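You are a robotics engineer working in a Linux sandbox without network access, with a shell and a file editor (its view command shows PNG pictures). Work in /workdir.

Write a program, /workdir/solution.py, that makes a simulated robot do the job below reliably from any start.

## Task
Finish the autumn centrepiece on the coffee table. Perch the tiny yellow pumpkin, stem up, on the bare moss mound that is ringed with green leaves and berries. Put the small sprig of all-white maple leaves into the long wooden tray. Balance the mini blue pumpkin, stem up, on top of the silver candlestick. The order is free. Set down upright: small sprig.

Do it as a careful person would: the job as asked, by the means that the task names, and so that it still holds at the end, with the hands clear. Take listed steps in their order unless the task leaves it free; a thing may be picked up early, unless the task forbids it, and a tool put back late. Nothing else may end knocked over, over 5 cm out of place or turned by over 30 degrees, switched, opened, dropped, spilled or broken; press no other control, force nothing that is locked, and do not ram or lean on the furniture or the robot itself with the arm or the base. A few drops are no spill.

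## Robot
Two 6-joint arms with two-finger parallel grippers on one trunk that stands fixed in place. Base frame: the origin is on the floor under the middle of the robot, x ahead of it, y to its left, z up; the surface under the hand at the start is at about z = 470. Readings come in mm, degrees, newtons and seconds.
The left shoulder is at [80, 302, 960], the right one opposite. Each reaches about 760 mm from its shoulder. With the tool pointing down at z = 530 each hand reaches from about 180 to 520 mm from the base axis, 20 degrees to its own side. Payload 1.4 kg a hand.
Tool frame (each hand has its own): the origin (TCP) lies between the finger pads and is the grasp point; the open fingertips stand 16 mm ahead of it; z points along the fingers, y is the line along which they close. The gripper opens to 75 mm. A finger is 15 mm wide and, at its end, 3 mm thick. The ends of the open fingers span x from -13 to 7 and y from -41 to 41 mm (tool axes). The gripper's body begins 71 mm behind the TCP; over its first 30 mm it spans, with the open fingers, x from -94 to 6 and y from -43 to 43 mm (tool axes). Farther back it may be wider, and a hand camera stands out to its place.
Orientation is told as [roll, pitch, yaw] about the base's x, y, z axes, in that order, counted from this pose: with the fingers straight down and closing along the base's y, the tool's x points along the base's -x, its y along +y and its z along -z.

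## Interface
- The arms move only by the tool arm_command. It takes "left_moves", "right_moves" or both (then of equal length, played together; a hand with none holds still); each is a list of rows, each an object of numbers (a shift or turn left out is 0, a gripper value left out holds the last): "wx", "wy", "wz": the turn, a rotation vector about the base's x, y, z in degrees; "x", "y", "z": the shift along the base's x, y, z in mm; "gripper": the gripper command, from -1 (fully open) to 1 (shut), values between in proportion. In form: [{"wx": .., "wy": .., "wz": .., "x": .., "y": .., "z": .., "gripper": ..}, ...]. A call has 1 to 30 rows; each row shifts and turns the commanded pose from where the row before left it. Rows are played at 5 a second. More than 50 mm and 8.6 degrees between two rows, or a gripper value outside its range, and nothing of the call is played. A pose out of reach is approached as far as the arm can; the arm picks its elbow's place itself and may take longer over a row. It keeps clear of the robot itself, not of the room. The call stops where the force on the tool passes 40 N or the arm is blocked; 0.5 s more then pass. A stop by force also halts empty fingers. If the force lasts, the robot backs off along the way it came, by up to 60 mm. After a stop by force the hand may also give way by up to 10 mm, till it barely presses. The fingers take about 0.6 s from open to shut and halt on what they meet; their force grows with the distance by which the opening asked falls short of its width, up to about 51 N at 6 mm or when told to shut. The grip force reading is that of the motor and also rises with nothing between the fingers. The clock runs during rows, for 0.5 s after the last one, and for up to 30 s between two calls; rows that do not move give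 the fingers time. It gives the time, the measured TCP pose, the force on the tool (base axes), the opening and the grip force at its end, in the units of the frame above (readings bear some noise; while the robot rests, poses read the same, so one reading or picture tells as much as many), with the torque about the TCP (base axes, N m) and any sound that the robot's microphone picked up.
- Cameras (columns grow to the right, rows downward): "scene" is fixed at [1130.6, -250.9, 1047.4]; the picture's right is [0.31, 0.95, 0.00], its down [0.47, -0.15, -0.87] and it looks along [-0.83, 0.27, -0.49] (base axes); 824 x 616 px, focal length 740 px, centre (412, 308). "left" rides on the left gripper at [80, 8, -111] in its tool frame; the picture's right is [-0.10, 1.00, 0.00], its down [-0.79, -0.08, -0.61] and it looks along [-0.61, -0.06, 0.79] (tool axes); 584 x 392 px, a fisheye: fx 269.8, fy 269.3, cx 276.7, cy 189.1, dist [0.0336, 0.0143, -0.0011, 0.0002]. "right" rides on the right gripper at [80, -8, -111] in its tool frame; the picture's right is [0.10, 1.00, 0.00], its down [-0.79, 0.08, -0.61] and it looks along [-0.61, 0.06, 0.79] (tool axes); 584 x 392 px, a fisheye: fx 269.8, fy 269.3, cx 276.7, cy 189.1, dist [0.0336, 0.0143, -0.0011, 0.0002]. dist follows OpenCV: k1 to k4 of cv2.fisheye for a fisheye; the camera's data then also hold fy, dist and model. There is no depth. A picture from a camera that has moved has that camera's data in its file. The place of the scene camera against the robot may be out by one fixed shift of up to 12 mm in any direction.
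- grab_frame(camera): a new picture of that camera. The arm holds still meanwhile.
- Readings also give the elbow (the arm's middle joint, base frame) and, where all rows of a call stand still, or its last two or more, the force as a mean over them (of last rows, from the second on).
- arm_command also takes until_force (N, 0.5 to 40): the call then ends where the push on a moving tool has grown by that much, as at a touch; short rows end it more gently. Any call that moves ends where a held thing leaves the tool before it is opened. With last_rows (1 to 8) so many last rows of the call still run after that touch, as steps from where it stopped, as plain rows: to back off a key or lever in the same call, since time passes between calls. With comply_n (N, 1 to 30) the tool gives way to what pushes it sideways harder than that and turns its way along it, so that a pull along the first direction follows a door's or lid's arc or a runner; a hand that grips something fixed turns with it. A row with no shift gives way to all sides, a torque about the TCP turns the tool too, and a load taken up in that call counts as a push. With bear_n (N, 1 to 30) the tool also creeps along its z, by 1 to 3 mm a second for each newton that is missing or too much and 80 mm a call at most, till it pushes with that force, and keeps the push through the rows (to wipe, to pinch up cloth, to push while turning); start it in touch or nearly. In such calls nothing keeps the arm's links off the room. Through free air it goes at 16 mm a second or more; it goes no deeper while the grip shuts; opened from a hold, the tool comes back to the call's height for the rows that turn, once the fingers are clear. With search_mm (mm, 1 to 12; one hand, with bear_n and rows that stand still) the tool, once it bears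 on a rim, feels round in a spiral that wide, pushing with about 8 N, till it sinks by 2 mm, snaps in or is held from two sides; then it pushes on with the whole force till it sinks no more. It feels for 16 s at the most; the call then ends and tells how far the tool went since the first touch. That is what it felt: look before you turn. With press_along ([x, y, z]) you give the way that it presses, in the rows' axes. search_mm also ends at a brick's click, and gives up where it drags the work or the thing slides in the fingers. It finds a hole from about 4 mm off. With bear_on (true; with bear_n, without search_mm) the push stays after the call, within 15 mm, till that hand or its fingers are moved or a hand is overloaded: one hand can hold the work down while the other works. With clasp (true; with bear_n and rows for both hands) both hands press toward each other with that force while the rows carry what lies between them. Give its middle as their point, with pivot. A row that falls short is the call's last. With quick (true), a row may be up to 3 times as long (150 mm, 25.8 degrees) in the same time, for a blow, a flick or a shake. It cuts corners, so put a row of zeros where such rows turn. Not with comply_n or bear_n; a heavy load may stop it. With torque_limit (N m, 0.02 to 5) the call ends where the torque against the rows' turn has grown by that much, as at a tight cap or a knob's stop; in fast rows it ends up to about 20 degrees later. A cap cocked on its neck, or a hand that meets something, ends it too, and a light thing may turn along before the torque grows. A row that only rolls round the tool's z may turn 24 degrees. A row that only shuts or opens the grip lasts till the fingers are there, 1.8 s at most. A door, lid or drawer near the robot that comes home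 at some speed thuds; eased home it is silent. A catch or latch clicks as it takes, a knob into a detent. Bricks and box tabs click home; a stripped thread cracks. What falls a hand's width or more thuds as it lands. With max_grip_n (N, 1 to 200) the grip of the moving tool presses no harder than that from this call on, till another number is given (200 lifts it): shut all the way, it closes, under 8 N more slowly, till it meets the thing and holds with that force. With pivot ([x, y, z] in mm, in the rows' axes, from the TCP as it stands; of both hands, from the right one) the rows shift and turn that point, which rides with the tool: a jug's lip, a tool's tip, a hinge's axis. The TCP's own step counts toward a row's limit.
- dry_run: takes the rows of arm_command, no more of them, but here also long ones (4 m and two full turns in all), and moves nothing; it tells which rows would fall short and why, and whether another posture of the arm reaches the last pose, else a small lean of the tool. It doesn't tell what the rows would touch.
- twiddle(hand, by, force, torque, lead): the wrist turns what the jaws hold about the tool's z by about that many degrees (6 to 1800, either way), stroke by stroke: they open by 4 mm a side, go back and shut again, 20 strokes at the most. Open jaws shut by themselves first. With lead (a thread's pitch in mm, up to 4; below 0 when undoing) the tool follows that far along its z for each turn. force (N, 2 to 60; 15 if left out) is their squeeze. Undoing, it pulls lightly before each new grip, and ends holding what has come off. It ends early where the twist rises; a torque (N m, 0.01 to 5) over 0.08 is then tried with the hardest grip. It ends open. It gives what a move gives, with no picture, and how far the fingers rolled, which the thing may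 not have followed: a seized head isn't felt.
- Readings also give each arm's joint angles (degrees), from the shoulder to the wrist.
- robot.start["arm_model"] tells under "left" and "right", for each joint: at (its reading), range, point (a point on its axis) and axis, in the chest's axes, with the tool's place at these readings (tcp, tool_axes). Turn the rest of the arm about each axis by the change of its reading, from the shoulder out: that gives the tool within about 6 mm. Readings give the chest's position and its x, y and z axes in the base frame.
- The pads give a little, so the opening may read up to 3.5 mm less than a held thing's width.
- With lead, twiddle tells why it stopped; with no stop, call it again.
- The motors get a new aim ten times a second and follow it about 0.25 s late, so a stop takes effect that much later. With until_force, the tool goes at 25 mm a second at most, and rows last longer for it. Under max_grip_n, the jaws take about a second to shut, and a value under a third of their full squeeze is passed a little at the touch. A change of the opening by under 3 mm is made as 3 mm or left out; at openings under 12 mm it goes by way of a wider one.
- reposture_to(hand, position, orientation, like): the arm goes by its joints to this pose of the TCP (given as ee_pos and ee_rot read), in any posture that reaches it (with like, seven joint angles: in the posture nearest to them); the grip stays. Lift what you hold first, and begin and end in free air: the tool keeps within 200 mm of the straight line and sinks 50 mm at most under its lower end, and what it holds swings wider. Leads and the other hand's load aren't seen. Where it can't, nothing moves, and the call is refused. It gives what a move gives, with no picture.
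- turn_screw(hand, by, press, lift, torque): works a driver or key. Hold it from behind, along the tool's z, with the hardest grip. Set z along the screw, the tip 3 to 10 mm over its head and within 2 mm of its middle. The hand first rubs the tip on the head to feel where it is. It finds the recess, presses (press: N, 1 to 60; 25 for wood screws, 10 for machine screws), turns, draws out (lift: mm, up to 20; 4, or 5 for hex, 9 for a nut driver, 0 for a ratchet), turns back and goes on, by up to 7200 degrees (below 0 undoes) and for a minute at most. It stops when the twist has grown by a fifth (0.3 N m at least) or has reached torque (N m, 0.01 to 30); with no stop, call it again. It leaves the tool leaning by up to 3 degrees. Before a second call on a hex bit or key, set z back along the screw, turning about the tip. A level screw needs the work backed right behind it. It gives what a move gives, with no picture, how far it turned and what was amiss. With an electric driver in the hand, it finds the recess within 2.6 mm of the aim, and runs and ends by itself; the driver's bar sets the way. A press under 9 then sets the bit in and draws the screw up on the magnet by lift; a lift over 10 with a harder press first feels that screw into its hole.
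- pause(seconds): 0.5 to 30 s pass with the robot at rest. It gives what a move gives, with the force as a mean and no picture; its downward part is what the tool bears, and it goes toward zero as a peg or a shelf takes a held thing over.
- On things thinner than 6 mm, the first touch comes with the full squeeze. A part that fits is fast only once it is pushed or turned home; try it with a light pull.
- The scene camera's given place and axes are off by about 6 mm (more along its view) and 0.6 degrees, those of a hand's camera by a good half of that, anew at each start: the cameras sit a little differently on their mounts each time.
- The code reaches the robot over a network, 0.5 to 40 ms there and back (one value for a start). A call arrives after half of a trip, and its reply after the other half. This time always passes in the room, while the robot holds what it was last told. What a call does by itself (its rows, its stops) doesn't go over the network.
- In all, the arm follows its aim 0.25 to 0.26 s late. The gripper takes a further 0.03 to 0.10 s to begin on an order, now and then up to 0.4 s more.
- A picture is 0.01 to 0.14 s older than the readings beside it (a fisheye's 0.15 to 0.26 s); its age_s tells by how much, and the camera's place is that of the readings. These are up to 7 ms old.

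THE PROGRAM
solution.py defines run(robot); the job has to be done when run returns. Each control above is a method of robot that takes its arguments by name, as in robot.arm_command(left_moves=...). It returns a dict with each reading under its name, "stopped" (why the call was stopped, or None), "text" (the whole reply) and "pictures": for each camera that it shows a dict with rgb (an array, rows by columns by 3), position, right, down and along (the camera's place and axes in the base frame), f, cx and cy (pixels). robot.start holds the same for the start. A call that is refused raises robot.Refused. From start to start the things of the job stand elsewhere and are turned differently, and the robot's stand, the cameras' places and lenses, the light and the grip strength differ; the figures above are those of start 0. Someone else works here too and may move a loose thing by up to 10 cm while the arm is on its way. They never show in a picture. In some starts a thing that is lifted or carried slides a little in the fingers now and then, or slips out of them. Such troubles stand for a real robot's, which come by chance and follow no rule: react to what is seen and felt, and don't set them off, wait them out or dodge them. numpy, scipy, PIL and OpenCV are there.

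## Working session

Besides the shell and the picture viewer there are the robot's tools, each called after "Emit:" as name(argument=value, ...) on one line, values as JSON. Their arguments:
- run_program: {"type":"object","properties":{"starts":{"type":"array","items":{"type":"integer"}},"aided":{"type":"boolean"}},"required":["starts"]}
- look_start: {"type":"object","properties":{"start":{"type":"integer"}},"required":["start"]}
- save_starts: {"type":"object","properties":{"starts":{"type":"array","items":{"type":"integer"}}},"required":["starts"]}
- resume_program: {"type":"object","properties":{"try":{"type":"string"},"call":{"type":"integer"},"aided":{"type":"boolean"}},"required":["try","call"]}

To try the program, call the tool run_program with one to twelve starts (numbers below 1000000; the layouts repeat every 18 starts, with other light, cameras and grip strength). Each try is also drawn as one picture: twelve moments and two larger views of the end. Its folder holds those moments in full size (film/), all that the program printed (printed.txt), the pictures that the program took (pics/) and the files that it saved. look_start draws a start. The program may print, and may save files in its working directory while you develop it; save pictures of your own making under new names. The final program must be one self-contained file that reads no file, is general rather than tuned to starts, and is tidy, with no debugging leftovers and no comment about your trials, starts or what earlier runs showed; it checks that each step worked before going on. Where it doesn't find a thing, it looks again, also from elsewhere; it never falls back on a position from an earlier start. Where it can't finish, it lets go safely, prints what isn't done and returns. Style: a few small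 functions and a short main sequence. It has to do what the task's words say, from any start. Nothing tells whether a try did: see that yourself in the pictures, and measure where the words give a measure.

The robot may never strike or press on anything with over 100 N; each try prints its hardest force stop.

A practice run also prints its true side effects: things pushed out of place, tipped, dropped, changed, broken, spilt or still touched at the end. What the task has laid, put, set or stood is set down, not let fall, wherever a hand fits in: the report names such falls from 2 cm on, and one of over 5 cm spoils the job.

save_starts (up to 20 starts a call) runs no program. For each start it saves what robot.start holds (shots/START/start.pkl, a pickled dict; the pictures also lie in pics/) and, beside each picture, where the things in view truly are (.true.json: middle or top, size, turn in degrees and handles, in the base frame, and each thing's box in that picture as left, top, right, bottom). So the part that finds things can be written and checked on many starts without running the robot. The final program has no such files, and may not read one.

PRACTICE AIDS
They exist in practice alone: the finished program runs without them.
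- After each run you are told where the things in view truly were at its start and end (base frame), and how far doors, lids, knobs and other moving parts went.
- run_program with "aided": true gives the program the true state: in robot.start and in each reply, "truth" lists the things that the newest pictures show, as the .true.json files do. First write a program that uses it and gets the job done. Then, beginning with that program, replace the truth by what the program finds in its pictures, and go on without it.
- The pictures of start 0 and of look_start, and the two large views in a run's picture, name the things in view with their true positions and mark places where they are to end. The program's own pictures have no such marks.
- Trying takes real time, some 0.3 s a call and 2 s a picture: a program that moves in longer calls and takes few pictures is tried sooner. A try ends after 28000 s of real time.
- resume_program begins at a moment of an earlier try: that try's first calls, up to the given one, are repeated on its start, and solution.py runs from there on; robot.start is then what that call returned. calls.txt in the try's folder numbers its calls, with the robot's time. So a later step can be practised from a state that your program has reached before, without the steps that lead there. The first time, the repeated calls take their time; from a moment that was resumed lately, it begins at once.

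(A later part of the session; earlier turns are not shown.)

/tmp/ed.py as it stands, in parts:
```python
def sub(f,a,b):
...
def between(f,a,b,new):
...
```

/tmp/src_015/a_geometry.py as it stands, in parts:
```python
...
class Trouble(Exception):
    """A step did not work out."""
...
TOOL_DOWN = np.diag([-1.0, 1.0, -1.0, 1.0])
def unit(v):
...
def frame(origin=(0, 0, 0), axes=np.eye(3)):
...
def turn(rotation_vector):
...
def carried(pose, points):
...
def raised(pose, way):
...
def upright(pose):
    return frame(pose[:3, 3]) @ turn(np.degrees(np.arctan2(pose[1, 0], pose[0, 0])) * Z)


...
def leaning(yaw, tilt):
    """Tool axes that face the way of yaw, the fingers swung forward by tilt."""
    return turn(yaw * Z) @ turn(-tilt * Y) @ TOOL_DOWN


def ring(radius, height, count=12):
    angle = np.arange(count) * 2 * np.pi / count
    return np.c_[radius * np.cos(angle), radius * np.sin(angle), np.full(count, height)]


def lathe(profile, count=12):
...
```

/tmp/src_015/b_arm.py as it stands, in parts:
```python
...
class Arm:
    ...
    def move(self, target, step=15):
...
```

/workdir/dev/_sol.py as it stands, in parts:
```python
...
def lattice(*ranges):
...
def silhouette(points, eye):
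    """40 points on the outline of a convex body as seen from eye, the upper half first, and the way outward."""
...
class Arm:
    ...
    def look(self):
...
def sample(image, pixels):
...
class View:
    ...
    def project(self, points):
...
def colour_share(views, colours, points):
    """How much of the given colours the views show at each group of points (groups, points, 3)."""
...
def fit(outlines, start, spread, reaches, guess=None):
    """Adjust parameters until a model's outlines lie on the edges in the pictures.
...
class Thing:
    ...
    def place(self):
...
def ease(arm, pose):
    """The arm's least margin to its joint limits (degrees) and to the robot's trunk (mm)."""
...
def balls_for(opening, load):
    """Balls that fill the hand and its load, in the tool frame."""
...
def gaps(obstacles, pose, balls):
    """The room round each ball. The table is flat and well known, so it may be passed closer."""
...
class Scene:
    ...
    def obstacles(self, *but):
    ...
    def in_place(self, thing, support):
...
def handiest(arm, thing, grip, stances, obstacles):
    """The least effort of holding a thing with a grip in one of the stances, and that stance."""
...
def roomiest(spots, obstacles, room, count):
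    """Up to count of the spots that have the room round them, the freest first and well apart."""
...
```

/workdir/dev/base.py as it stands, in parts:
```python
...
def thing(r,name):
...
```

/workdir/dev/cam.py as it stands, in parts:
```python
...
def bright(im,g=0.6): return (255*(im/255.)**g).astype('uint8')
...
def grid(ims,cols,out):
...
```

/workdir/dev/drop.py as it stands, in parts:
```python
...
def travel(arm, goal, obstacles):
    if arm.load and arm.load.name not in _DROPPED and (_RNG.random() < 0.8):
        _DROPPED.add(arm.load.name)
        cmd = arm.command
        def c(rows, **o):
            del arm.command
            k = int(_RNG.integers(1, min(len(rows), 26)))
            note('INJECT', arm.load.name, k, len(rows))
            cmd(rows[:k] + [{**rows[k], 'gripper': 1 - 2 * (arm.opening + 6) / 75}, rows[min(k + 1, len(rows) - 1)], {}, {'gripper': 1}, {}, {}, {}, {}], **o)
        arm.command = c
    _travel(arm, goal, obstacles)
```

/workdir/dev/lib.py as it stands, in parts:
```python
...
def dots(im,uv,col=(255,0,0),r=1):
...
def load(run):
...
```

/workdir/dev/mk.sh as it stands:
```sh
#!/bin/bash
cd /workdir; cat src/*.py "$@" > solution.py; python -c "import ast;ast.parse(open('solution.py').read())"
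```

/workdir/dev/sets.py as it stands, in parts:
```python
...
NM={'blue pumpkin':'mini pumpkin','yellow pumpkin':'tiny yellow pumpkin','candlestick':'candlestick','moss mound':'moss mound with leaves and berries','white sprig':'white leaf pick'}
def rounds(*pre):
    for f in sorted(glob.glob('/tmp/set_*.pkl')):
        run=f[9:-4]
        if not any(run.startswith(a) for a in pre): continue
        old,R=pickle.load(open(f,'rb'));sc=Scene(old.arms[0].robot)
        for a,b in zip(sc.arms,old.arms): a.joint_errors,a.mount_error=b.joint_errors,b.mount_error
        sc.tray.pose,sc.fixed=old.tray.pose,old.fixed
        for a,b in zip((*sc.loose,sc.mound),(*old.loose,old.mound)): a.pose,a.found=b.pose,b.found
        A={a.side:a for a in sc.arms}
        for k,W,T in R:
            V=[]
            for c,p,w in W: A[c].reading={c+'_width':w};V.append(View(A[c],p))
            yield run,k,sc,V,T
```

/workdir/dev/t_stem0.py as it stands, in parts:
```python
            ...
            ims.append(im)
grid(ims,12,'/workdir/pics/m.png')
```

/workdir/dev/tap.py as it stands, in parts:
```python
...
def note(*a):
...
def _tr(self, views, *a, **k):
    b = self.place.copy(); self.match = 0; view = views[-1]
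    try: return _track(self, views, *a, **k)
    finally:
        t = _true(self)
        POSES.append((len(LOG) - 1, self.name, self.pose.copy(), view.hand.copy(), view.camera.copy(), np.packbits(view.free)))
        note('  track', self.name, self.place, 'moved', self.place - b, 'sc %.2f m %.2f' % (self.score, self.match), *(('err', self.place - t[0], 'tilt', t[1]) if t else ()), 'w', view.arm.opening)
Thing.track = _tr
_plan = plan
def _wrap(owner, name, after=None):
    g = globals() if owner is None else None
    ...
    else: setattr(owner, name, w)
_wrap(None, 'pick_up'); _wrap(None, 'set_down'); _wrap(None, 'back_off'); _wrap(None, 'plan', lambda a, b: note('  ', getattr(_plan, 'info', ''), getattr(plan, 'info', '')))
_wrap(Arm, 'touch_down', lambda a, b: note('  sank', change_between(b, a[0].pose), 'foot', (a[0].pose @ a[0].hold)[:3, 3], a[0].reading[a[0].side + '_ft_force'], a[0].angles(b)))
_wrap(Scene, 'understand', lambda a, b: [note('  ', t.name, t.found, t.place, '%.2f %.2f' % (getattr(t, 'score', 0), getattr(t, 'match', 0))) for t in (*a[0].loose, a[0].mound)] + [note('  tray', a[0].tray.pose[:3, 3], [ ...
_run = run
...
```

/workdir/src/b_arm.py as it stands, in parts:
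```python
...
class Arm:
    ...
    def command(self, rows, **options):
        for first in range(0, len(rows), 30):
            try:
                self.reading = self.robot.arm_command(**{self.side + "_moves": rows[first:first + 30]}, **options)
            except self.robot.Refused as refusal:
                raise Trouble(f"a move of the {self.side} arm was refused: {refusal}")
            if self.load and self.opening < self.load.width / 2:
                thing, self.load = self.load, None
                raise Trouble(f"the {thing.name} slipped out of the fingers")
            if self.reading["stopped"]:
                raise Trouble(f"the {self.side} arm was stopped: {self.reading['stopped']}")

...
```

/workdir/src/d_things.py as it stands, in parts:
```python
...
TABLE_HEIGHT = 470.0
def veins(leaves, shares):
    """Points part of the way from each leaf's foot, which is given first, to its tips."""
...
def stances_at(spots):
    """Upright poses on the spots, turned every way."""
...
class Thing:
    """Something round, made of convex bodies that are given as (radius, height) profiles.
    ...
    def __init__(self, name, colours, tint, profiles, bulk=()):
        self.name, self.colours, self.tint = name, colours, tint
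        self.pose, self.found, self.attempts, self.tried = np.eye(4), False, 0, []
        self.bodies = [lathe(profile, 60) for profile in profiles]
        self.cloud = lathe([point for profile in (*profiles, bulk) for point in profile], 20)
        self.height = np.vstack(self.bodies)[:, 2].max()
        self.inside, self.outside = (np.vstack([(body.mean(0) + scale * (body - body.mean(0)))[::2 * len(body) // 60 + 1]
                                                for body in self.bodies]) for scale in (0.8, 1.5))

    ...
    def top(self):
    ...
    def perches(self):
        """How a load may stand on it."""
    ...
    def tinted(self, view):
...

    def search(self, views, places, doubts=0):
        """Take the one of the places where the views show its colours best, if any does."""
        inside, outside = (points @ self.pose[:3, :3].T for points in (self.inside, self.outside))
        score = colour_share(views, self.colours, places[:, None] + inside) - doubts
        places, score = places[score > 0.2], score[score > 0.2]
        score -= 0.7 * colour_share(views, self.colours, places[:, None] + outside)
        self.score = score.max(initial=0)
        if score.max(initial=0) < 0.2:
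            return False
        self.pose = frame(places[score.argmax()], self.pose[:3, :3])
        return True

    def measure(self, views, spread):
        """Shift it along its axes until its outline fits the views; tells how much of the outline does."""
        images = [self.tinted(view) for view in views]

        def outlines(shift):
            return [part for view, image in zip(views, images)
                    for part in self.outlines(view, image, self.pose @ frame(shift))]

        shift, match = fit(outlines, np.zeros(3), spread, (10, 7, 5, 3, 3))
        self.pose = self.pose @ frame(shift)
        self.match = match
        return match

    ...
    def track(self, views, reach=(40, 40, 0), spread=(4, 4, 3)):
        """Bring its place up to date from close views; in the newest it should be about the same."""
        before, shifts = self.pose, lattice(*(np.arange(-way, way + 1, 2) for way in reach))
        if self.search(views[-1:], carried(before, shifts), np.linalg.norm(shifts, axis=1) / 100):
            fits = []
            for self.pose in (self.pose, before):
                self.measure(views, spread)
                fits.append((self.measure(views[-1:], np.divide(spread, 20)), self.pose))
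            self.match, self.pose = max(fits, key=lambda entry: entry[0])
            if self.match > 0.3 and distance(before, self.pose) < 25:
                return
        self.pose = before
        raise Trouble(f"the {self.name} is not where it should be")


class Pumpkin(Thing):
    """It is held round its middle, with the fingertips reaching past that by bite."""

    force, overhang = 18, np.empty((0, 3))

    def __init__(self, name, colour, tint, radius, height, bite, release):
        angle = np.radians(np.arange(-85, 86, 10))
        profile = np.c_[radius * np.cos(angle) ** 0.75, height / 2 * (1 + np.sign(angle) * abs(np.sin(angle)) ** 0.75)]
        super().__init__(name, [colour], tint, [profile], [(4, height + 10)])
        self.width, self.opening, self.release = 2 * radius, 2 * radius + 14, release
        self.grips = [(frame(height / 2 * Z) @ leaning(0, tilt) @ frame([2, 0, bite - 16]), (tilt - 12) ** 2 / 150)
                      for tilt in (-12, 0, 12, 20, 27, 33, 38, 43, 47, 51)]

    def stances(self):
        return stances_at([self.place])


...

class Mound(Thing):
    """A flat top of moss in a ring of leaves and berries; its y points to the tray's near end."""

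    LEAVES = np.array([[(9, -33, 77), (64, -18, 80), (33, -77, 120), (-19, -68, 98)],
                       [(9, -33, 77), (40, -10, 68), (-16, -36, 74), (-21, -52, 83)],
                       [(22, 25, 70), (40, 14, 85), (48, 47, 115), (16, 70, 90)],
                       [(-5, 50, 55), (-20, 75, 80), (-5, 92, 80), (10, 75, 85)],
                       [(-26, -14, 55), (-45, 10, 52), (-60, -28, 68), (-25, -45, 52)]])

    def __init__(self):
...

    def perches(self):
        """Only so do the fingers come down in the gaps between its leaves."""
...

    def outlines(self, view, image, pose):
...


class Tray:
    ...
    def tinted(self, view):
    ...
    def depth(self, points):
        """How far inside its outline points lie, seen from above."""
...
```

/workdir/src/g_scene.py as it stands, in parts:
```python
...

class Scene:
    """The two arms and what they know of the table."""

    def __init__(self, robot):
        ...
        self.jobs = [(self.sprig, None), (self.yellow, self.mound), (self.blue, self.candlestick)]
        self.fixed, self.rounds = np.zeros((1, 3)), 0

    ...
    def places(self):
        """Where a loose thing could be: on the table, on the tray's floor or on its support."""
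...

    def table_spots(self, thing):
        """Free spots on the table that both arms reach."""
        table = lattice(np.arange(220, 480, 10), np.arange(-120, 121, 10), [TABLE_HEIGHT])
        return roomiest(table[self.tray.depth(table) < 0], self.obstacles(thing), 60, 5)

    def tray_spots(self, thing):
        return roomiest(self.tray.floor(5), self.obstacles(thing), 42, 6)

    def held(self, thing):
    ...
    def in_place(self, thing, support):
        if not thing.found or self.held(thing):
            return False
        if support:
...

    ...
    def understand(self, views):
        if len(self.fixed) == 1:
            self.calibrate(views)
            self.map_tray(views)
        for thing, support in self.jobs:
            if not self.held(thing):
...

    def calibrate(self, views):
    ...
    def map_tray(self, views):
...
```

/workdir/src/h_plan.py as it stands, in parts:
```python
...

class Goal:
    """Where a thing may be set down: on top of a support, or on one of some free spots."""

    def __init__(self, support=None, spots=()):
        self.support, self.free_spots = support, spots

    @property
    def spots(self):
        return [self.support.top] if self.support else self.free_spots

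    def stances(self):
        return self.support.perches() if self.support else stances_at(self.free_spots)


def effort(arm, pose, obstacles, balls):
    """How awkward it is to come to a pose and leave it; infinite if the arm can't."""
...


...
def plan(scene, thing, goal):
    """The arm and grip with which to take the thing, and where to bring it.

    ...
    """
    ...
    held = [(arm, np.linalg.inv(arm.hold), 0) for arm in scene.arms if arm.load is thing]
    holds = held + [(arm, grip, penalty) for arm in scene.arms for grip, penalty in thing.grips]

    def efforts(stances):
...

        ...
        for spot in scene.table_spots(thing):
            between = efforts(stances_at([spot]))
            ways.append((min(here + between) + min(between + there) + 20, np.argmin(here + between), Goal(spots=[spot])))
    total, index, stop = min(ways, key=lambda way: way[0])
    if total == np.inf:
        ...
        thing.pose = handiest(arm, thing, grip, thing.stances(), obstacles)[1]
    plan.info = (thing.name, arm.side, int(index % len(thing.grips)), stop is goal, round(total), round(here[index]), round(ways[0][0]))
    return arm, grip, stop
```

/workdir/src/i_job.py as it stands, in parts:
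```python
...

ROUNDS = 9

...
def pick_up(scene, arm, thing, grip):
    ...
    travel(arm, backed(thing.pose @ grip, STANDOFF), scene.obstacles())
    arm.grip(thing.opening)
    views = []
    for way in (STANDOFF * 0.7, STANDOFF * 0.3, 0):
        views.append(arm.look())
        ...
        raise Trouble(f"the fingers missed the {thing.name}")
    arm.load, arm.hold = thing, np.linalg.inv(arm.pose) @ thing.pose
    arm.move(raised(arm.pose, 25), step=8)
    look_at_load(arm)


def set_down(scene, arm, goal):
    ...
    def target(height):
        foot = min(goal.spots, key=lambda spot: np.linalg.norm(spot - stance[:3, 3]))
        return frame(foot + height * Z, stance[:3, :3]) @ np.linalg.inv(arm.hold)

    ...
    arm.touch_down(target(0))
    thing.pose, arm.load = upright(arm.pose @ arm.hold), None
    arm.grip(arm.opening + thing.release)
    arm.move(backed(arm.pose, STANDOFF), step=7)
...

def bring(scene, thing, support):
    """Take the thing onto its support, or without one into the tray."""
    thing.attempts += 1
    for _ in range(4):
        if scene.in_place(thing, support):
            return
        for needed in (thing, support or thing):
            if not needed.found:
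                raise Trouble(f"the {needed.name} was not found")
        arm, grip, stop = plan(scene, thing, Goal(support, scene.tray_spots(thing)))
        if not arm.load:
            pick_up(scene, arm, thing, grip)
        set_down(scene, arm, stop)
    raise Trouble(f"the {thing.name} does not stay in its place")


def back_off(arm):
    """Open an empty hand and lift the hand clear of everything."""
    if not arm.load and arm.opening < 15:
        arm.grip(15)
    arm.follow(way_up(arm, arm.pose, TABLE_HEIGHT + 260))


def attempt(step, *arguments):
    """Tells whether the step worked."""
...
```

```bash
cd /workdir; cp -r src /tmp/src_017; cat /tmp/ed.py; PYTHONPATH=/tmp python - <<'E'
from ed import *
sub('src/b_arm.py','''            if self.load and self.opening < self.load.width / 2:
''','''            stopped = self.reading["stopped"] or ""
            if self.load and (self.opening < self.load.width / 2 or "left the tool" in stopped):
''')
sub('src/b_arm.py','''            if self.reading["stopped"]:
                raise Trouble(f"the {self.side} arm was stopped: {self.reading['stopped']}")''','''            if stopped:
                raise Trouble(f"the {self.side} arm was stopped: {stopped}")''')
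f='src/d_things.py'
sub(f,"self.pose, self.found, self.attempts, self.tried = np.eye(4), False, 0, []","self.pose, self.found = np.eye(4), False")
between(f,'class Pumpkin(Thing):','class Mound(Thing):','''class Cargo(Thing):
    """A thing to be carried. Its grips are hand poses in its own frame, each with a drawback."""

    def __init__(self, middle, *description):
        super().__init__(*description)
        self.middle, self.tipped, self.placed = middle * Z, False, False
        self.attempts, self.tried = 0, []

    def turned(self, axes):
        """Its pose if it were turned about the middle of its body to have these axes."""
        return frame(carried(self.pose, self.middle)) @ axes @ frame(-self.middle)

    def stances(self):
        return [self.pose]

    def grips(self):
        """When it lies tipped over, it is held round its middle with the hand leaning over its top."""
        if not self.tipped:
            return self.upright_grips
        yaw, middle = bearing(self.pose[:3, 2])[0], frame(carried(self.pose, self.middle))
        return [(np.linalg.inv(self.pose) @ middle @ leaning(yaw + 180 * (tilt > 0), tilt) @ frame([2, 0, -6]), 0)
                for tilt in (-44, -37, -30, -20, 20, 30, 37, 44, 51)]

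    def righted(self):
        """Its pose over a spot when it has been turned up so far that it will settle on its foot."""
        angle = np.clip(bearing(self.pose[:3, 2])[1] - 28, 55, 87)
        pose = turn(angle * unit(np.cross(self.pose[:3, 2], Z))) @ frame(axes=self.pose[:3, :3])
        return raised(pose, -carried(pose, self.cloud)[:, 2].min())


class Pumpkin(Cargo):
    """It is held round its middle, with the fingertips reaching past that by bite."""

    force, overhang = 18, np.empty((0, 3))

    def __init__(self, name, colour, tint, radius, height, bite, release):
        angle = np.radians(np.arange(-85, 86, 10))
        profile = np.c_[radius * np.cos(angle) ** 0.75, height / 2 * (1 + np.sign(angle) * abs(np.sin(angle)) ** 0.75)]
        super().__init__(height / 2, name, [colour], tint, [profile], [(4, height + 10)])
        self.width, self.opening, self.release = 2 * radius, 2 * radius + 14, release
        self.upright_grips = [(frame(self.middle) @ leaning(0, tilt) @ frame([2, 0, bite - 16]), (tilt - 12) ** 2 / 150)
                              for tilt in (-12, 0, 12, 20, 27, 33, 38, 43, 47, 51)]

    def stances(self):
        return [self.pose] if self.tipped else stances_at([self.place])

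    def stem_contrast(self, views, pose):
        """How much the stem stands out from the skin round it, in the views that look onto its top."""
        stem, skin = carried(pose, ring(1.5, self.height - 2)), carried(pose, ring(13, self.height - 4))
        contrasts = []
        for view in views:
            facing = unit(view.camera[:3, 3] - stem[0]) @ pose[:3, 2] > 0.4
            if facing and colour_share([view], self.colours, skin) > 0.55:
                at_stem, at_skin = (sample(self.tinted(view), view.project(points)) for points in (stem, skin))
                contrasts.append(1 - at_stem.min() / np.median(at_skin))
        return np.median(contrasts) if contrasts else self.FAINT_STEM

    def lying_pose(self, views):
        """Its outline tells the line of its axis; the stem, or else its weight, tells which end is the top."""
        images, fits = [self.tinted(view) for view in views], []
        for yaw in range(0, 180, 45):
            def posed(change):
                return frame(change[:3]) @ self.turned(turn(change[3:]) @ pointing(yaw, 90))

            change, match = fit(lambda x: self.all_outlines(views, images, posed(x)),
                                np.zeros(6), [6, 6, 6, 50, 50, 50], (7, 5, 5, 3, 3, 3))
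            fits.append((match, posed(change)))
        self.pose = max(fits, key=lambda entry: entry[0])[1]
        ends = [self.turned(pointing(*bearing(sign * self.pose[:3, 2]))) for sign in (1, -1)]
        self.ev = [(bearing(p[:3, 2]), self.stem_contrast(views, p), colour_share(views, ["cone", "wood"], carried(p, ring(1.5, self.height + 5)))) for p in ends]
        return max(ends, key=lambda pose: self.stem_contrast(views, pose) - pose[2, 2]
                   + colour_share(views, ["cone", "wood"], carried(pose, ring(1.5, self.height + 5))))

    def find(self, views, places):
        if super().find(views, places):
            self.tipped = self.stem_contrast(views, self.pose) < self.FAINT_STEM
            if self.tipped:
                self.pose = self.lying_pose(views)
        return self.found


class Sprig(Cargo):
    """A moss dome with three stiff leaves. It is held by the tallest leaf."""

    release = 14
    # the foot of each leaf's blade and its three main tips
    LEAVES = np.array([[(-30.5, -3.5, 77), (-33.5, 8.5, 124), (-64.5, -10.5, 91), (0.5, 2.5, 92)],
                       [(6.5, -2, 67), (14.5, 11.5, 109), (35.5, -15.5, 84), (-21.5, 13.5, 82)],
                       [(38.5, 6.5, 52), (46.5, 21.5, 78), (58.5, -1.5, 64), (17.5, 20.5, 59)]])
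    PINCH, PINCH_NORMAL = np.array([-40.5, -1, 97]), unit(np.array([-0.195, 0.937, -0.29]))

    def __init__(self):
        super().__init__(22, "white sprig", ["moss"], (-0.6, 1.6, -1.0),
                         [[(23.5, 5), (23.5, 20), (20.5, 33), (13, 44), (3, 49)]], [(35, 3)])
        self.bodies.append(lathe([(34, 1), (34, 4)], 60))
        self.veins = veins(self.LEAVES, (0.25, 0.5, 0.7, 0.85))
        self.cloud = np.vstack([self.cloud, veins(self.LEAVES, np.linspace(0, 1, 5))])
        self.upright_grips = []
        for angle, side in product((-15, 0, 15, 30, 45, 60), (1, -1)):
            down = unit(np.cross(self.PINCH_NORMAL, np.cross(self.PINCH_NORMAL, Z)))
            ahead, across = carried(turn(-angle * self.PINCH_NORMAL), down), side * self.PINCH_NORMAL
            axes = np.array([np.cross(across, ahead), across, ahead]).T
            self.upright_grips.append((frame(self.PINCH, axes) @ frame([3, 0, -2]), (angle - 20) ** 2 / 300))

    def leaves_seen(self, views, poses):
        return colour_share(views, ["pale"], np.array([carried(pose, self.veins) for pose in poses]))

    def find(self, views, places):
        """The dome tells where it is, the leaves how it is turned and whether it lies on its side."""
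        if not super().find(views, places):
            return False
        standing = [self.pose @ turn(yaw * Z) for yaw in range(0, 360, 2)]
        lying = [self.turned(pointing(yaw, tilt) @ turn(spin * Z))
                 for yaw, tilt, spin in product(range(0, 360, 6), (90, 105), (75, 90, 105, 255, 270, 285))]
        score, lying_score = self.leaves_seen(views, standing), self.leaves_seen(views, lying)
        self.tipped = self.attempts > 0 and lying_score.max() > score.max() + 0.22
        self.found = self.tipped or score.max() > 0.35
        self.ev = (score.max(), lying_score.max())
        if self.tipped:
            self.pose = lying[lying_score.argmax()]
            self.measure(views, [6, 6, 6])
            self.width, self.opening, self.force, self.overhang = 47, 63, 18, np.empty((0, 3))
        else:
            self.pose = standing[np.convolve(np.tile(score, 3), np.hanning(9), "same")[180:360].argmax()]
            self.width, self.opening, self.force, self.overhang = 1.5, 44, 45, self.cloud
        return self.found


''')
sub(f,'    force, overhang = 18, np.empty((0, 3))\n','    FAINT_STEM = 0.2\n    force, overhang = 18, np.empty((0, 3))\n')
sub(f,'''    def search(self, views, places, doubts=0):''','''    def all_outlines(self, views, images, pose):
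        return [part for view, image in zip(views, images) for part in self.outlines(view, image, pose)]

    def search(self, views, places, doubts=0):''')
between(f,'''
        def outlines(shift):
            return [part''','''        self.pose = self.pose @ frame(shift)
''','''        shift, match = fit(lambda x: self.all_outlines(views, images, self.pose @ frame(x)),
                           np.zeros(3), spread, (10, 7, 5, 3, 3))
''')
sub('src/a_geometry.py','''def ring(radius''','''def pointing(yaw, tilt):
    """Axes whose z is tilted from upright toward the way of yaw."""
    return turn(yaw * Z) @ turn(tilt * Y)


def bearing(way):
    """The yaw and tilt of a direction."""
    return np.degrees([np.arctan2(way[1], way[0]), np.arctan2(np.hypot(way[0], way[1]), way[2])])


def ring(radius''')
sub('src/a_geometry.py','turn(np.degrees(np.arctan2(pose[1, 0], pose[0, 0])) * Z)','turn(bearing(pose[:3, 0])[0] * Z)')
sub('src/a_geometry.py','return turn(yaw * Z) @ turn(-tilt * Y) @ TOOL_DOWN','return pointing(yaw, -tilt) @ TOOL_DOWN')
f='src/h_plan.py'
between(f,'class Goal:','def effort(','''class Goal:
    """Where a thing may be set down: on top of a support, or in some attitude on one of some free spots."""

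    def __init__(self, support=None, spots=(), attitude=np.eye(4)):
        self.support, self.spots, self.attitude = support, spots, attitude

    def stances(self):
        return self.support.perches() if self.support else [pose @ self.attitude for pose in stances_at(self.spots)]


''')
sub(f,'in thing.grips]','in thing.grips()]')
sub(f,'len(thing.grips)','len(thing.grips())')
f='src/i_job.py'
sub(f,'''        foot = min(goal.spots, key=lambda spot: np.linalg.norm(spot - stance[:3, 3]))
''','''        foot = goal.support.top if goal.support else stance[:3, 3]
''')
sub(f,'''    arm.load, arm.hold = thing, np.linalg.inv(arm.pose) @ thing.pose
''','''    arm.load, arm.hold, thing.placed = thing, np.linalg.inv(arm.pose) @ thing.pose, False
''')
sub(f,'''    thing.pose, arm.load = upright(arm.pose @ arm.hold), None
''','''    thing.pose, thing.placed, arm.load = upright(arm.pose @ arm.hold), True, None
''')
sub(f,'''        arm, grip, stop = plan(scene, thing, Goal(support, scene.tray_spots(thing)))
        if not arm.load:
            pick_up(scene, arm, thing, grip)
        set_down(scene, arm, stop)
''','''        if thing.tipped:
            move(scene, thing, Goal(spots=scene.table_spots(thing), attitude=thing.righted()))
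            raise Trouble(f"the {thing.name} had to be stood up first")
        move(scene, thing, Goal(support, scene.tray_spots(thing)))
''')
sub(f,'''def bring(''','''def move(scene, thing, goal):
    arm, grip, stop = plan(scene, thing, goal)
    if not arm.load:
        pick_up(scene, arm, thing, grip)
    set_down(scene, arm, stop)


def bring(''')
sub('src/g_scene.py','''        if not thing.found or self.held(thing):
            return False''','''        """Set down there by the hand, and still seen there upright."""
        if not (thing.placed and thing.found) or thing.tipped:
            return False''')
E
cd dev; cat > t_tip1.py <<'E'
from sets import *
for run,k,sc,V,T in rounds(*sys.argv[1:]):
    for th,sup in sc.jobs:
        t=T.get(NM[th.name],{});th.attempts=1
        if t.get('tilt',0)<20 and '9099' not in run: continue
        th.find(V,sc.places())
        if not th.tipped and '9099' in run: continue
        mid=carried(th.pose,th.middle)
        print(run,k,th.name[:5],th.found,th.tipped,mid,bearing(th.pose[:3,2]),'true',t.get('tilt'),bearing(t.get('centre',X)-mid)[0].round(),[np.round(np.hstack(e),2).tolist() for e in th.ev] if th is not sc.sprig else np.round(th.ev,2).tolist())
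        try:
            a,g,s=plan(sc,th,Goal(spots=sc.table_spots(th),attitude=th.righted()));print('    ',plan.info)
        except Trouble as e: print('    ',e)
E
time (python t_tip1.py 016_start73 016_start76 016_start78 > /tmp/o1 & python t_tip1.py 016_start84 017_start9099 > /tmp/o2; wait); cat /tmp/o1 /tmp/o2
```

```text
def sub(f,a,b):
    f='/workdir/'+f;s=open(f).read(); assert s.count(a)==1,(f,a,s.count(a)); open(f,'w').write(s.replace(a,b))
def between(f,a,b,new):
    f='/workdir/'+f;s=open(f).read();i=s.index(a);j=s.index(b,i) if b else len(s);open(f,'w').write(s[:i]+new+s[j:])
016_start73 141 yello True True [529.2 299.6 522.4] [155.1 143.7] true 135 105.0 [[155.14, 143.67, 0.2, 0.04], [-24.86, 36.33, 0.2, 0.28]]
     ('yellow pumpkin', 'left', 8, True, 14, 11, 14)
016_start73 215 yello True True [583.5 252.7 565.9] [126.4 159.4] true 153 99.0 [[126.44, 159.36, 0.2, 0.0], [-53.56, 20.64, 0.01, 0.02]]
     ('yellow pumpkin', 'left', 8, True, 29, 26, 29)
016_start73 215 blue  True True [ 289.8 -159.1  497.3] [121.2 128.5] true 132 70.0 [[121.24, 128.54, 0.2, 0.06], [-58.76, 51.46, 0.04, 0.03]]
     ('blue pumpkin', 'right', 5, True, 66, 26, 66)
016_start76 179 blue  True True [406.7  21.3 496.9] [-158.1  109.5] true 104 -142.0 [[21.94, 70.5, -0.08, 0.0], [-158.06, 109.5, 0.2, 0.42]]
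     ('blue pumpkin', 'right', 8, True, 3, 2, 3)
016_start76 239 blue  True True [ 405.8 -268.   636.5] [163.  101.6] true 111 145.0 [[-17.04, 78.45, 0.2, 0.01], [162.96, 101.55, 0.2, 0.51]]
     ('blue pumpkin', 'right', 7, True, 3, 3, 3)
016_start78 221 blue  True True [401.4 121.3 497.3] [-108.8  102.5] true 107 -111.0 [[71.2, 77.48, 0.01, 0.0], [-108.8, 102.52, 0.92, 0.15]]
     ('blue pumpkin', 'right', 5, True, 33, 16, 33)
016_start78 278 blue  True True [ 334.4 -184.3  637. ] [-126.6  107.7] true 104 -120.0 [[53.43, 72.31, 0.06, 0.0], [-126.57, 107.69, 0.2, 0.12]]
     ('blue pumpkin', 'right', 6, True, 19, 5, 19)
016_start84 70 white True True [371.8 -20.4 499.5] [-156.  105.] true 107 -152.0 [0.13, 0.91]
     ('white sprig', 'right', 6, True, 17, 1, 17)
016_start84 98 white True True [373.5 -19.3 497.5] [-162.  105.] true 107 -152.0 [0.21, 0.88]
     ('white sprig', 'left', 6, True, 16, 11, 16)
016_start84 126 white True True [372.8 -20.  498.7] [-156.  105.] true 107 -152.0 [0.18, 0.9]
     ('white sprig', 'left', 7, True, 17, 17, 17)
016_start84 207 white True True [371.9 -20.2 499. ] [-156.  105.] true 107 -152.0 [0.13, 0.87]
     ('white sprig', 'left', 5, True, 20, 11, 20)
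016_start84 207 blue  True True [ 313.1 -221.2  498.2] [-50.   95.2] true 83 -36.0 [[130.02, 84.76, 0.19, 0.0], [-49.98, 95.24, 0.2, 0.16]]
     no arm can bring the blue pumpkin to its place
017_start9099 71 white True True [525.3  57.  503.6] [36. 90.] true None -174.0 [0.48, 0.84]
     no arm can bring the white sprig to its place
017_start9099 111 white True True [524.   56.7 502. ] [36. 90.] true None -174.0 [0.32, 0.78]
     no arm can bring the white sprig to its place
017_start9099 141 white True True [524.8  57.5 502.5] [36. 90.] true None -174.0 [0.37, 0.8]
     no arm can bring the white sprig to its place
017_start9099 248 white True True [526.2  57.4 503.2] [36. 90.] true None -174.0 [0.43, 0.86]
     no arm can bring the white sprig to its place
real	0m52.047s
user	1m26.352s
sys	0m0.977s
```

```bash
cd /workdir; PYTHONPATH=/tmp python - <<'E'
from ed import *
f='src/d_things.py'
between(f,'    def righted(self):','class Pumpkin','''    def attitude(self, righting=False):
        """Its pose over a spot: as it is now, or turned up so far that it will settle on its foot."""
        if not self.tipped:
            return np.eye(4)
        angle = righting * np.clip(bearing(self.pose[:3, 2])[1] - 28, 55, 87)
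        pose = turn(angle * unit(np.cross(self.pose[:3, 2], Z))) @ frame(axes=self.pose[:3, :3])
        return raised(pose, -carried(pose, self.cloud)[:, 2].min())


''')
sub(f,'(-44, -37, -30, -20, 20, 30, 37, 44, 51)','(-44, -37, -30, -20, -5, 5, 20, 30, 37, 44, 51)')
f='src/h_plan.py'
sub(f,'''            between = efforts(stances_at([spot]))
            ways.append((min(here + between) + min(between + there) + 20, np.argmin(here + between), Goal(spots=[spot])))
''','''            stop = Goal(spots=[spot], attitude=thing.attitude())
            between = efforts(stop.stances())
            ways.append((min(here + between) + min(between + there) + 20, np.argmin(here + between), stop))
''')
f='src/i_job.py'
sub(f,'''    arm.grip(thing.opening)
    thing.track([arm.look()])
''','''    arm.grip(thing.opening)
''')
between(f,'def move(scene','def back_off','''def bring(scene, thing, support):
    """Take the thing onto its support, or without one into the tray. If it lies tipped over, stand it up first."""
    thing.attempts += 1
    for _ in range(4):
        for needed in (thing, support or thing):
            if not needed.found:
                raise Trouble(f"the {needed.name} was not found")
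        if thing.tipped:
            goal = Goal(spots=scene.table_spots(thing), attitude=thing.attitude(righting=True))
        else:
            goal = Goal(support, scene.tray_spots(thing))
        arm, grip, stop = plan(scene, thing, goal)
        if not arm.load:
            pick_up(scene, arm, thing, grip)
        set_down(scene, arm, stop)
        if thing.tipped:
            raise Trouble(f"the {thing.name} had fallen over and has to be looked at again")
        thing.track([arm.look()])
        if scene.in_place(thing, support):
            return
    raise Trouble(f"the {thing.name} does not stay in its place")


''')
E
cd dev; sed -i 's/th.righted()/th.attitude(True)/' t_tip1.py; time (python t_tip1.py 016_start73 016_start78 > /tmp/o1 & python t_tip1.py 016_start84 017_start9099 > /tmp/o2; wait); cat /tmp/o1 /tmp/o2 | grep "^  "
```

```text
     ('yellow pumpkin', 'left', 10, True, 14, 11, 14)
     ('yellow pumpkin', 'left', 10, True, 29, 26, 29)
     ('blue pumpkin', 'right', 3, False, 53, 19, 66)
     ('blue pumpkin', 'right', 7, True, 33, 16, 33)
     ('blue pumpkin', 'right', 8, True, 19, 5, 19)
     ('white sprig', 'right', 8, True, 17, 1, 17)
     ('white sprig', 'left', 8, True, 16, 11, 16)
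     ('white sprig', 'left', 9, True, 17, 17, 17)
     ('white sprig', 'left', 7, True, 20, 11, 20)Traceback (most recent call last):
  File "/workdir/dev/t_tip1.py", line 11, in <module>
    a,g,s=plan(sc,th,Goal(spots=sc.table_spots(th),attitude=th.attitude(True)));print('    ',plan.info)
          ~~~~^^^^^^^^^^^^^^^^^^^^^^^^^^^^^^^^^^^^^^^^^^^^^^^^^^^^^^^^^^^^^^^^^
  File "/workdir/dev/_sol.py", line 1011, in plan
    plan.info = (thing.name, arm.side, int(index % len(thing.grips())), stop is goal, round(total), round(here[index]), round(ways[0][0]))
                                                                                                                        ~~~~~^^^^^^^^^^^^
OverflowError: cannot convert float infinity to integer

real	0m29.016s
user	0m45.148s
sys	0m0.740s
```

```bash
cd /workdir; sed -i '/plan.info = /d' src/h_plan.py; sed -i '/self.ev = /d; /self.score = score.max/d; /^        self.match = match$/d' src/d_things.py; PYTHONPATH=/tmp python - <<'E'
from ed import *
sub('src/d_things.py','''            self.match, self.pose = max(fits, key=lambda entry: entry[0])
            if self.match > 0.3''','''            match, self.pose = max(fits, key=lambda entry: entry[0])
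            if match > 0.3''')
f='dev/tap.py'
sub(f,"'sc %.2f m %.2f' % (self.score, self.match)","'m %.2f' % self.match")
sub(f,"_plan = plan\n","""_measure = Thing.measure
def _me(self, *a):
    self.match = _measure(self, *a); return self.match
Thing.measure = _me
_plan = plan
def plan(scene, thing, goal):
    arm, grip, stop = _plan(scene, thing, goal)
    note('   planned', thing.name, arm.side, thing.tried[-1:], 'direct' if stop is goal else 'RELAY', 'TIPPED' * thing.tipped); return arm, grip, stop
""")
sub(f,"""; _wrap(None, 'plan', lambda a, b: note('  ', getattr(_plan, 'info', ''), getattr(plan, 'info', '')))""","")
sub(f,"""'%.2f %.2f' % (getattr(t, 'score', 0), getattr(t, 'match', 0)))""","""'%.2f' % getattr(t, 'match', 0), *(('TIPPED', bearing(t.pose[:3, 2])) if getattr(t, 'tipped', 0) else ()))""")
sub('dev/t_tip1.py',"print('    ',plan.info)","print('    ',th.name,a.side,th.tried[-1],len(s.spots))")
sub('dev/t_tip1.py',",[np.round(np.hstack(e),2).tolist() for e in th.ev] if th is not sc.sprig else np.round(th.ev,2).tolist())",")")
E
cd dev;  time (python t_tip1.py 016_start84 > /tmp/o1 & python t_tip1.py 017_start9099 > /tmp/o2; wait); cat /tmp/o1 /tmp/o2 | grep "^  "; cd ..; dev/mk.sh dev/tap.py dev/drop.py
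```

```text
     white sprig right 19 5
     white sprig left 8 5
     white sprig left 9 5
     white sprig left 7 5
     blue pumpkin right 16 1
     no arm can bring the white sprig to its place
     no arm can bring the white sprig to its place
     no arm can bring the white sprig to its place
     no arm can bring the white sprig to its place
real	0m32.325s
user	0m49.062s
sys	0m0.653s
```

```bash
cd /workdir/dev; cat > t_tip2.py <<'E'
from sets import *
for run,k,sc,V,T in rounds('017_start9099'):
    if k<60: continue
    th=sc.sprig;th.attempts=1;th.find(V,sc.places());ob=sc.obstacles(th);print(sc.tray.pose,sc.table_spots(th))
    for arm in sc.arms:
        for g,_ in th.grips():
            p=th.pose@g;b=balls_for(th.opening,th.overhang);gp=gaps(ob,p,b)
            print(arm.side,round(ease(arm,p)),round(gp.min()),gp.argmin(),carried(p,b[gp.argmin(),:3]),'%.0f'%effort(arm,p,ob,b),'%.0f'%handiest(arm,th,g,Goal(spots=sc.table_spots(th),attitude=th.attitude(True)).stances(),ob)[0])
    ims=[];p=th.pose;c=carried(p,50*Z)
    for v in sorted(V,key=lambda v:np.linalg.norm(v.project(c)-[280,150]))[:4]:
        u=v.project(c);s=int(270*110/np.linalg.norm(c-v.camera[:3,3]))
        im=cv2.resize(cv2.getRectSubPix(bright(v.lens['rgb'],.6),(2*s,2*s),tuple(u)),(320,320),interpolation=cv2.INTER_CUBIC)
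        dots(im,(v.project(carried(p,th.veins))-u)*160/s+159.5,(255,0,0),1.5)
        for bd in th.bodies: dots(im,(v.project(silhouette(carried(p,bd),v.camera[:3,3])[0])-u)*160/s+159.5,(0,255,255),.8)
        ims.append(im)
    grid(ims,4,'/workdir/pics/m.png');break
E
python t_tip2.py
```

```text
[[  1.    0.    0.  673.8]
 [ -0.    1.    0.  -72.7]
 [  0.    0.    1.  469.3]
 [  0.    0.    0.    1. ]] [array([220., -90., 470.]), array([220., 120., 470.]), array([220., -40., 470.]), array([220.,  70., 470.]), array([220.,  10., 470.])]
left -20 -18 40 [612.3 141.2 521.3] inf inf
left -20 -6 40 [609.8 139.4 535.8] inf 15
left -20 -4 23 [573.   45.3 510.7] inf 11
left -20 0 23 [571.6  44.3 516.1] inf 11
left -20 8 23 [568.2  41.8 523.5] inf 12
left -20 20 3 [550.6  31.5 509.2] inf 21
left -20 16 6 [555.7  32.7 523.3] inf 6
left -20 11 42 [630.  133.1 564. ] inf 0
left -20 9 42 [635.2 136.9 547.7] inf 0
left -20 1 42 [638.7 139.4 530.8] inf 0
left -25 1 42 [640.6 140.8 513.5] inf 0
right -20 -18 40 [612.3 141.2 521.3] inf inf
right -20 -6 40 [609.8 139.4 535.8] inf 15
right -20 -4 23 [573.   45.3 510.7] inf 11
right -20 0 23 [571.6  44.3 516.1] inf 11
right -20 8 23 [568.2  41.8 523.5] inf 10
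right -64 20 3 [550.6  31.5 509.2] inf 29
right -65 16 6 [555.7  32.7 523.3] inf 7
right -65 11 42 [630.  133.1 564. ] inf 1
right -65 9 42 [635.2 136.9 547.7] inf 0
right -65 1 42 [638.7 139.4 530.8] inf 0
right -65 1 42 [640.6 140.8 513.5] inf 0
```

View /workdir/pics/m.png

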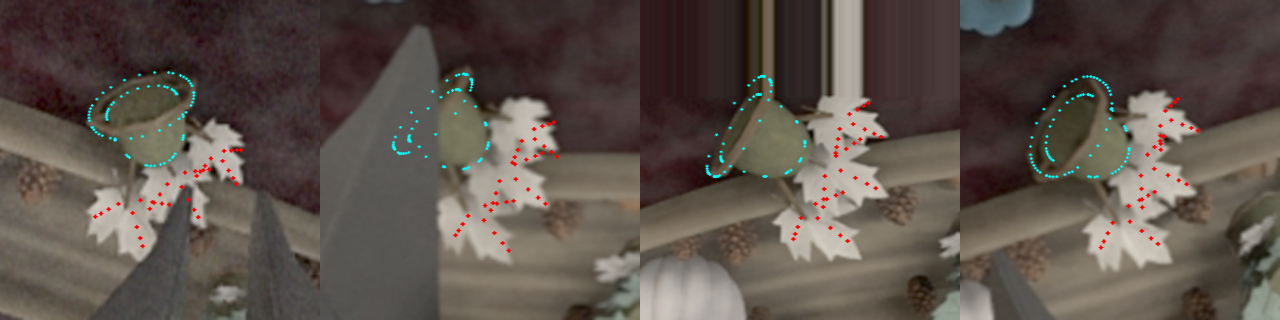

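```bash
cd /workdir/dev; cat > t_table.py <<'E'
from sets import *
ims=[]
for run,k,sc,V,T in rounds('015','017_start1'):
    if k>30: continue
    xs=np.arange(100,560,5);ys=np.arange(-300,301,10)
    P=lattice(xs,ys,[470]);s=colour_share(V,['table','sheen'],P[:,None]).reshape(len(xs),len(ys))
    s1=colour_share(V,['table'],P[:,None]).reshape(len(xs),len(ys))
    edge=xs[np.argmax(np.median(s,1)>.6)]
    print(run,'edge',edge,'tray',sc.tray.pose[:3,3],'diff',round(sc.tray.pose[0,3]-edge),'things x',[round(t.place[0]) for t in sc.loose])
    ims.append(cv2.resize(np.dstack([s,s1,s1]).clip(0,1)*255,(244,184)).astype(np.uint8))
grid(ims,5,'/workdir/pics/m.png')
E
python t_table.py
```

```text
015_start54 edge 230 tray [447.1  -5.9 468.4] diff 217 things x [274, 305, 282, 276]
015_start57 edge 240 tray [574.5 108.2 469.2] diff 334 things x [343, 425, 277, 393]
015_start63 edge 340 tray [675.3 -72.  469.3] diff 335 things x [414, 381, 405, 384]
015_start64 edge 135 tray [607.1 -64.3 469.5] diff 472 things x [328, 350, 338, 346]
015_start65 edge 185 tray [523.2 144.2 469.5] diff 338 things x [293, 248, 294, 292]
015_start67 edge 185 tray [607.8 -20.6 469.6] diff 423 things x [361, 375, 323, 400]
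015_start68 edge 240 tray [ 572.9 -263.6  469.5] diff 333 things x [322, 261, 290, 337]
015_start69 edge 285 tray [620.5   0.1 468.8] diff 335 things x [434, 327, 441, 399]
015_start70 edge 185 tray [518.3 132.7 469.5] diff 333 things x [331, 231, 341, 226]
015_start71 edge 235 tray [570.1 117.6 469.3] diff 335 things x [324, 284, 267, 288]
017_start10100 edge 235 tray [ 570.2 -183.3  469.4] diff 335 things x [354, 450, 412, 321]
017_start1091 edge 190 tray [522.2 144.5 469.7] diff 332 things x [293, 248, 294, 291]
017_start11101 edge 185 tray [610.8 -23.  469.4] diff 426 things x [363, 378, 325, 402]
017_start12102 edge 245 tray [ 630.2 -116.5  469.5] diff 385 things x [332, 365, 453, 330]
```

View /workdir/pics/m.png

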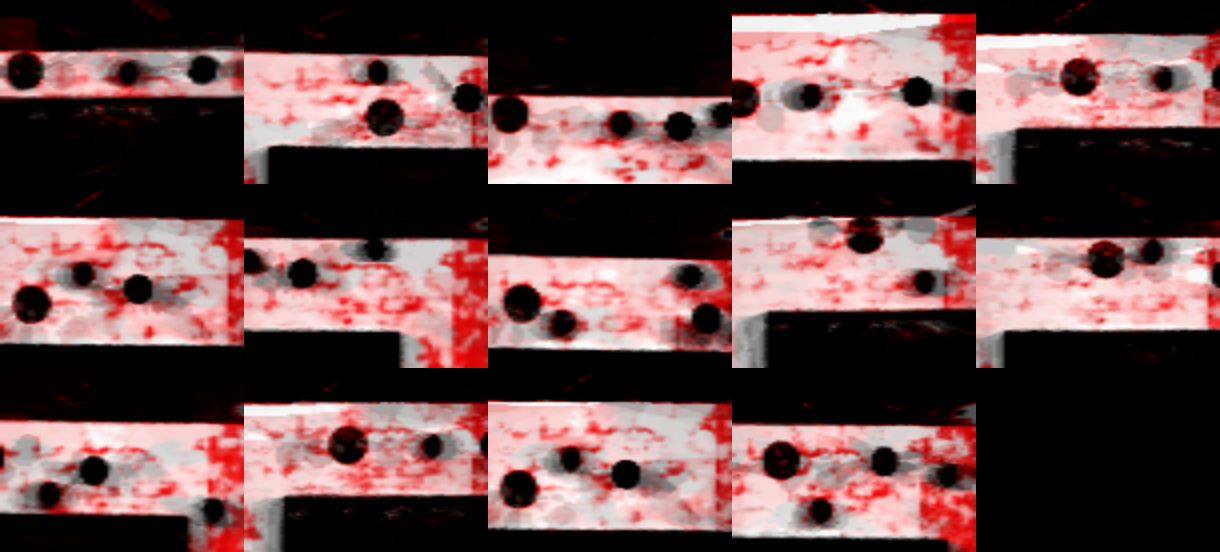

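```bash
cd /workdir; PYTHONPATH=/tmp python - <<'E'
from ed import *
f='src/d_things.py'
between(f,'''        return [(np.linalg.inv(self.pose) @ middle @ leaning''','    def attitude','''        axes = ([leaning(yaw, tilt) for tilt in (-44, -37, -30, -20, 0, 15, 30)]
                + [leaning(yaw + 180, tilt) for tilt in (0, 20, 30, 37, 44, 51)])
        return [(np.linalg.inv(self.pose) @ middle @ hand @ frame([2, 0, -6]), 0) for hand in axes]

''')
sub(f,'"""When it lies tipped over, it is held round its middle with the hand leaning over its top."""','"""When it lies tipped over, it is held round its middle, the fingers closing across its axis."""')
f='src/g_scene.py'
between(f,'    def table_spots','    def tray_spots','''    def table_spots(self, thing):
        """Free spots on the table between its near edge and the tray."""
        table = lattice(np.arange(max(self.edge + 55, 270), 480, 10), np.arange(-200, 201, 10), [TABLE_HEIGHT])
        return roomiest(table[self.tray.depth(table) < 0], self.obstacles(thing), 45, 8)

''')
sub(f,'''        self.fixed, self.rounds = np.zeros((1, 3)), 0''','''        self.fixed, self.edge, self.rounds = np.zeros((1, 3)), None, 0''')
sub(f,'''        if len(self.fixed) == 1:
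            self.calibrate(views)
            self.map_tray(views)
''','''        if self.edge is None:
            self.calibrate(views)
            self.map_tray(views)
            self.edge = table_edge(views)
''')
sub(f,'''class Scene:''','''def table_edge(views):
    """The x at which the table's colour begins."""
    ways, across = np.arange(100, 450, 5), np.arange(-300, 301, 10)
    rows = lattice(ways, across, [TABLE_HEIGHT]).reshape(len(ways), len(across), 3)
    return ways[np.argmax(colour_share(views, ["table", "sheen"], rows) > 0.5)]


class Scene:''')
sub('dev/sets.py','''            yield run''','''            if sc.edge is None: sc.edge=table_edge(V)
            yield run''')
E
cd dev; cat > t_table.py <<'E'
from sets import *
for run,k,sc,V,T in rounds('015','017_start1','016'):
    if k>30: continue
    print(run,'edge',sc.edge,[[s[:2].astype(int).tolist() for s in sc.table_spots(t)] for t in sc.loose[2:3]][0])
E
time (python t_table.py > /tmp/o1 & python t_tip1.py 017_start9099 016_start84 > /tmp/o2; wait); cat /tmp/o1; grep "^  " /tmp/o2
```

```text
015_start54 edge 225 [[280, -100], [280, -20], [280, 60], [280, 110], [290, -150]]
015_start57 edge 235 [[290, -160], [320, -200], [290, -110], [340, -120], [360, -170], [290, -60], [380, -90], [290, 140]]
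015_start63 edge 340 [[405, -40], [435, 0], [435, -80], [465, -40], [465, -120], [395, 30], [465, 40], [395, -110]]
015_start64 edge 135 [[270, -60], [320, -60], [270, -110], [360, -90], [360, -30], [270, -10], [320, -120], [320, 0]]
015_start65 edge 185 [[270, 140], [310, 110], [310, 170], [270, -200], [320, -190], [270, 80], [270, 200], [340, 70]]
015_start67 edge 185 [[270, 200], [270, -110], [320, 200], [390, 200], [270, 150], [320, -100], [270, -160], [270, -60]]
015_start68 edge 235 [[350, 200], [300, 200], [400, 200], [360, 150], [450, 200], [310, 150], [370, 100], [380, 50]]
015_start69 edge 285 [[340, 0], [370, 40], [380, -30], [340, -60], [400, 80], [410, 10], [410, -70], [340, 80]]
015_start70 edge 185 [[270, -200], [280, -150], [270, 200], [300, 160], [310, -110], [320, -200], [330, -60], [330, 110]]
015_start71 edge 235 [[290, -200], [320, -160], [350, -200], [350, 170], [350, -120], [290, 180], [290, -120], [380, -160]]
016_start73 edge 240 [[295, -50], [345, -60], [295, 0], [385, -90], [295, -100], [395, -40], [295, 170], [295, 50]]
016_start74 edge 240 [[295, 120], [295, 170], [345, 110], [295, 70], [345, 160], [295, -200], [375, 70], [375, -200]]
016_start76 edge 335 [[390, -30], [390, -80], [390, -130], [420, 10], [440, -70], [440, -150], [450, 50], [390, 50]]
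016_start78 edge 245 [[420, -50], [370, -50], [440, 0], [300, -50], [440, -100], [440, 140], [450, 50], [450, -150]]
016_start79 edge 290 [[345, 10], [395, 10], [405, 60], [345, -40], [355, 60], [425, 110], [435, -20], [445, 30]]
016_start84 edge 285 [[340, -170], [340, -120], [340, 170], [350, -70], [370, 130], [380, -200], [380, 200], [380, -30]]
017_start10100 edge 235 [[290, 120], [290, 170], [340, 110], [290, 70], [340, 160], [370, 70], [290, -200], [340, -200]]
017_start1091 edge 185 [[270, 140], [270, -200], [310, 170], [310, 110], [320, -190], [270, 200], [270, 80], [340, 70]]
017_start11101 edge 185 [[270, 200], [270, -110], [320, 200], [400, 200], [270, 150], [320, -100], [270, -160], [270, -60]]
017_start12102 edge 245 [[410, -50], [360, -50], [300, -50], [440, 140], [440, 10], [440, -90], [450, 90], [450, -140]]
     white sprig left 10 8
     white sprig left 11 8
     white sprig left 9 8
     white sprig left 3 8
     blue pumpkin right 19 1
     no arm can bring the white sprig to its place
     no arm can bring the white sprig to its place
     no arm can bring the white sprig to its place
     no arm can bring the white sprig to its place
real	1m11.586s
user	2m6.823s
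sys	0m1.218s
```

```bash
cd /workdir; sed -i 's/^ROUNDS = 9/ROUNDS = 12/' src/i_job.py; sed -i 's/_RNG.random() < 0.8/_RNG.random() < (0.5 if "white" in arm.load.name else 0.75)/; s/k = int(_RNG.integers(1, min(len(rows), 26)))/k = int(_RNG.integers(3, min(len(rows), 26)))/' dev/drop.py; dev/mk.sh dev/tap.py dev/drop.py
```

```text
(no output)
```

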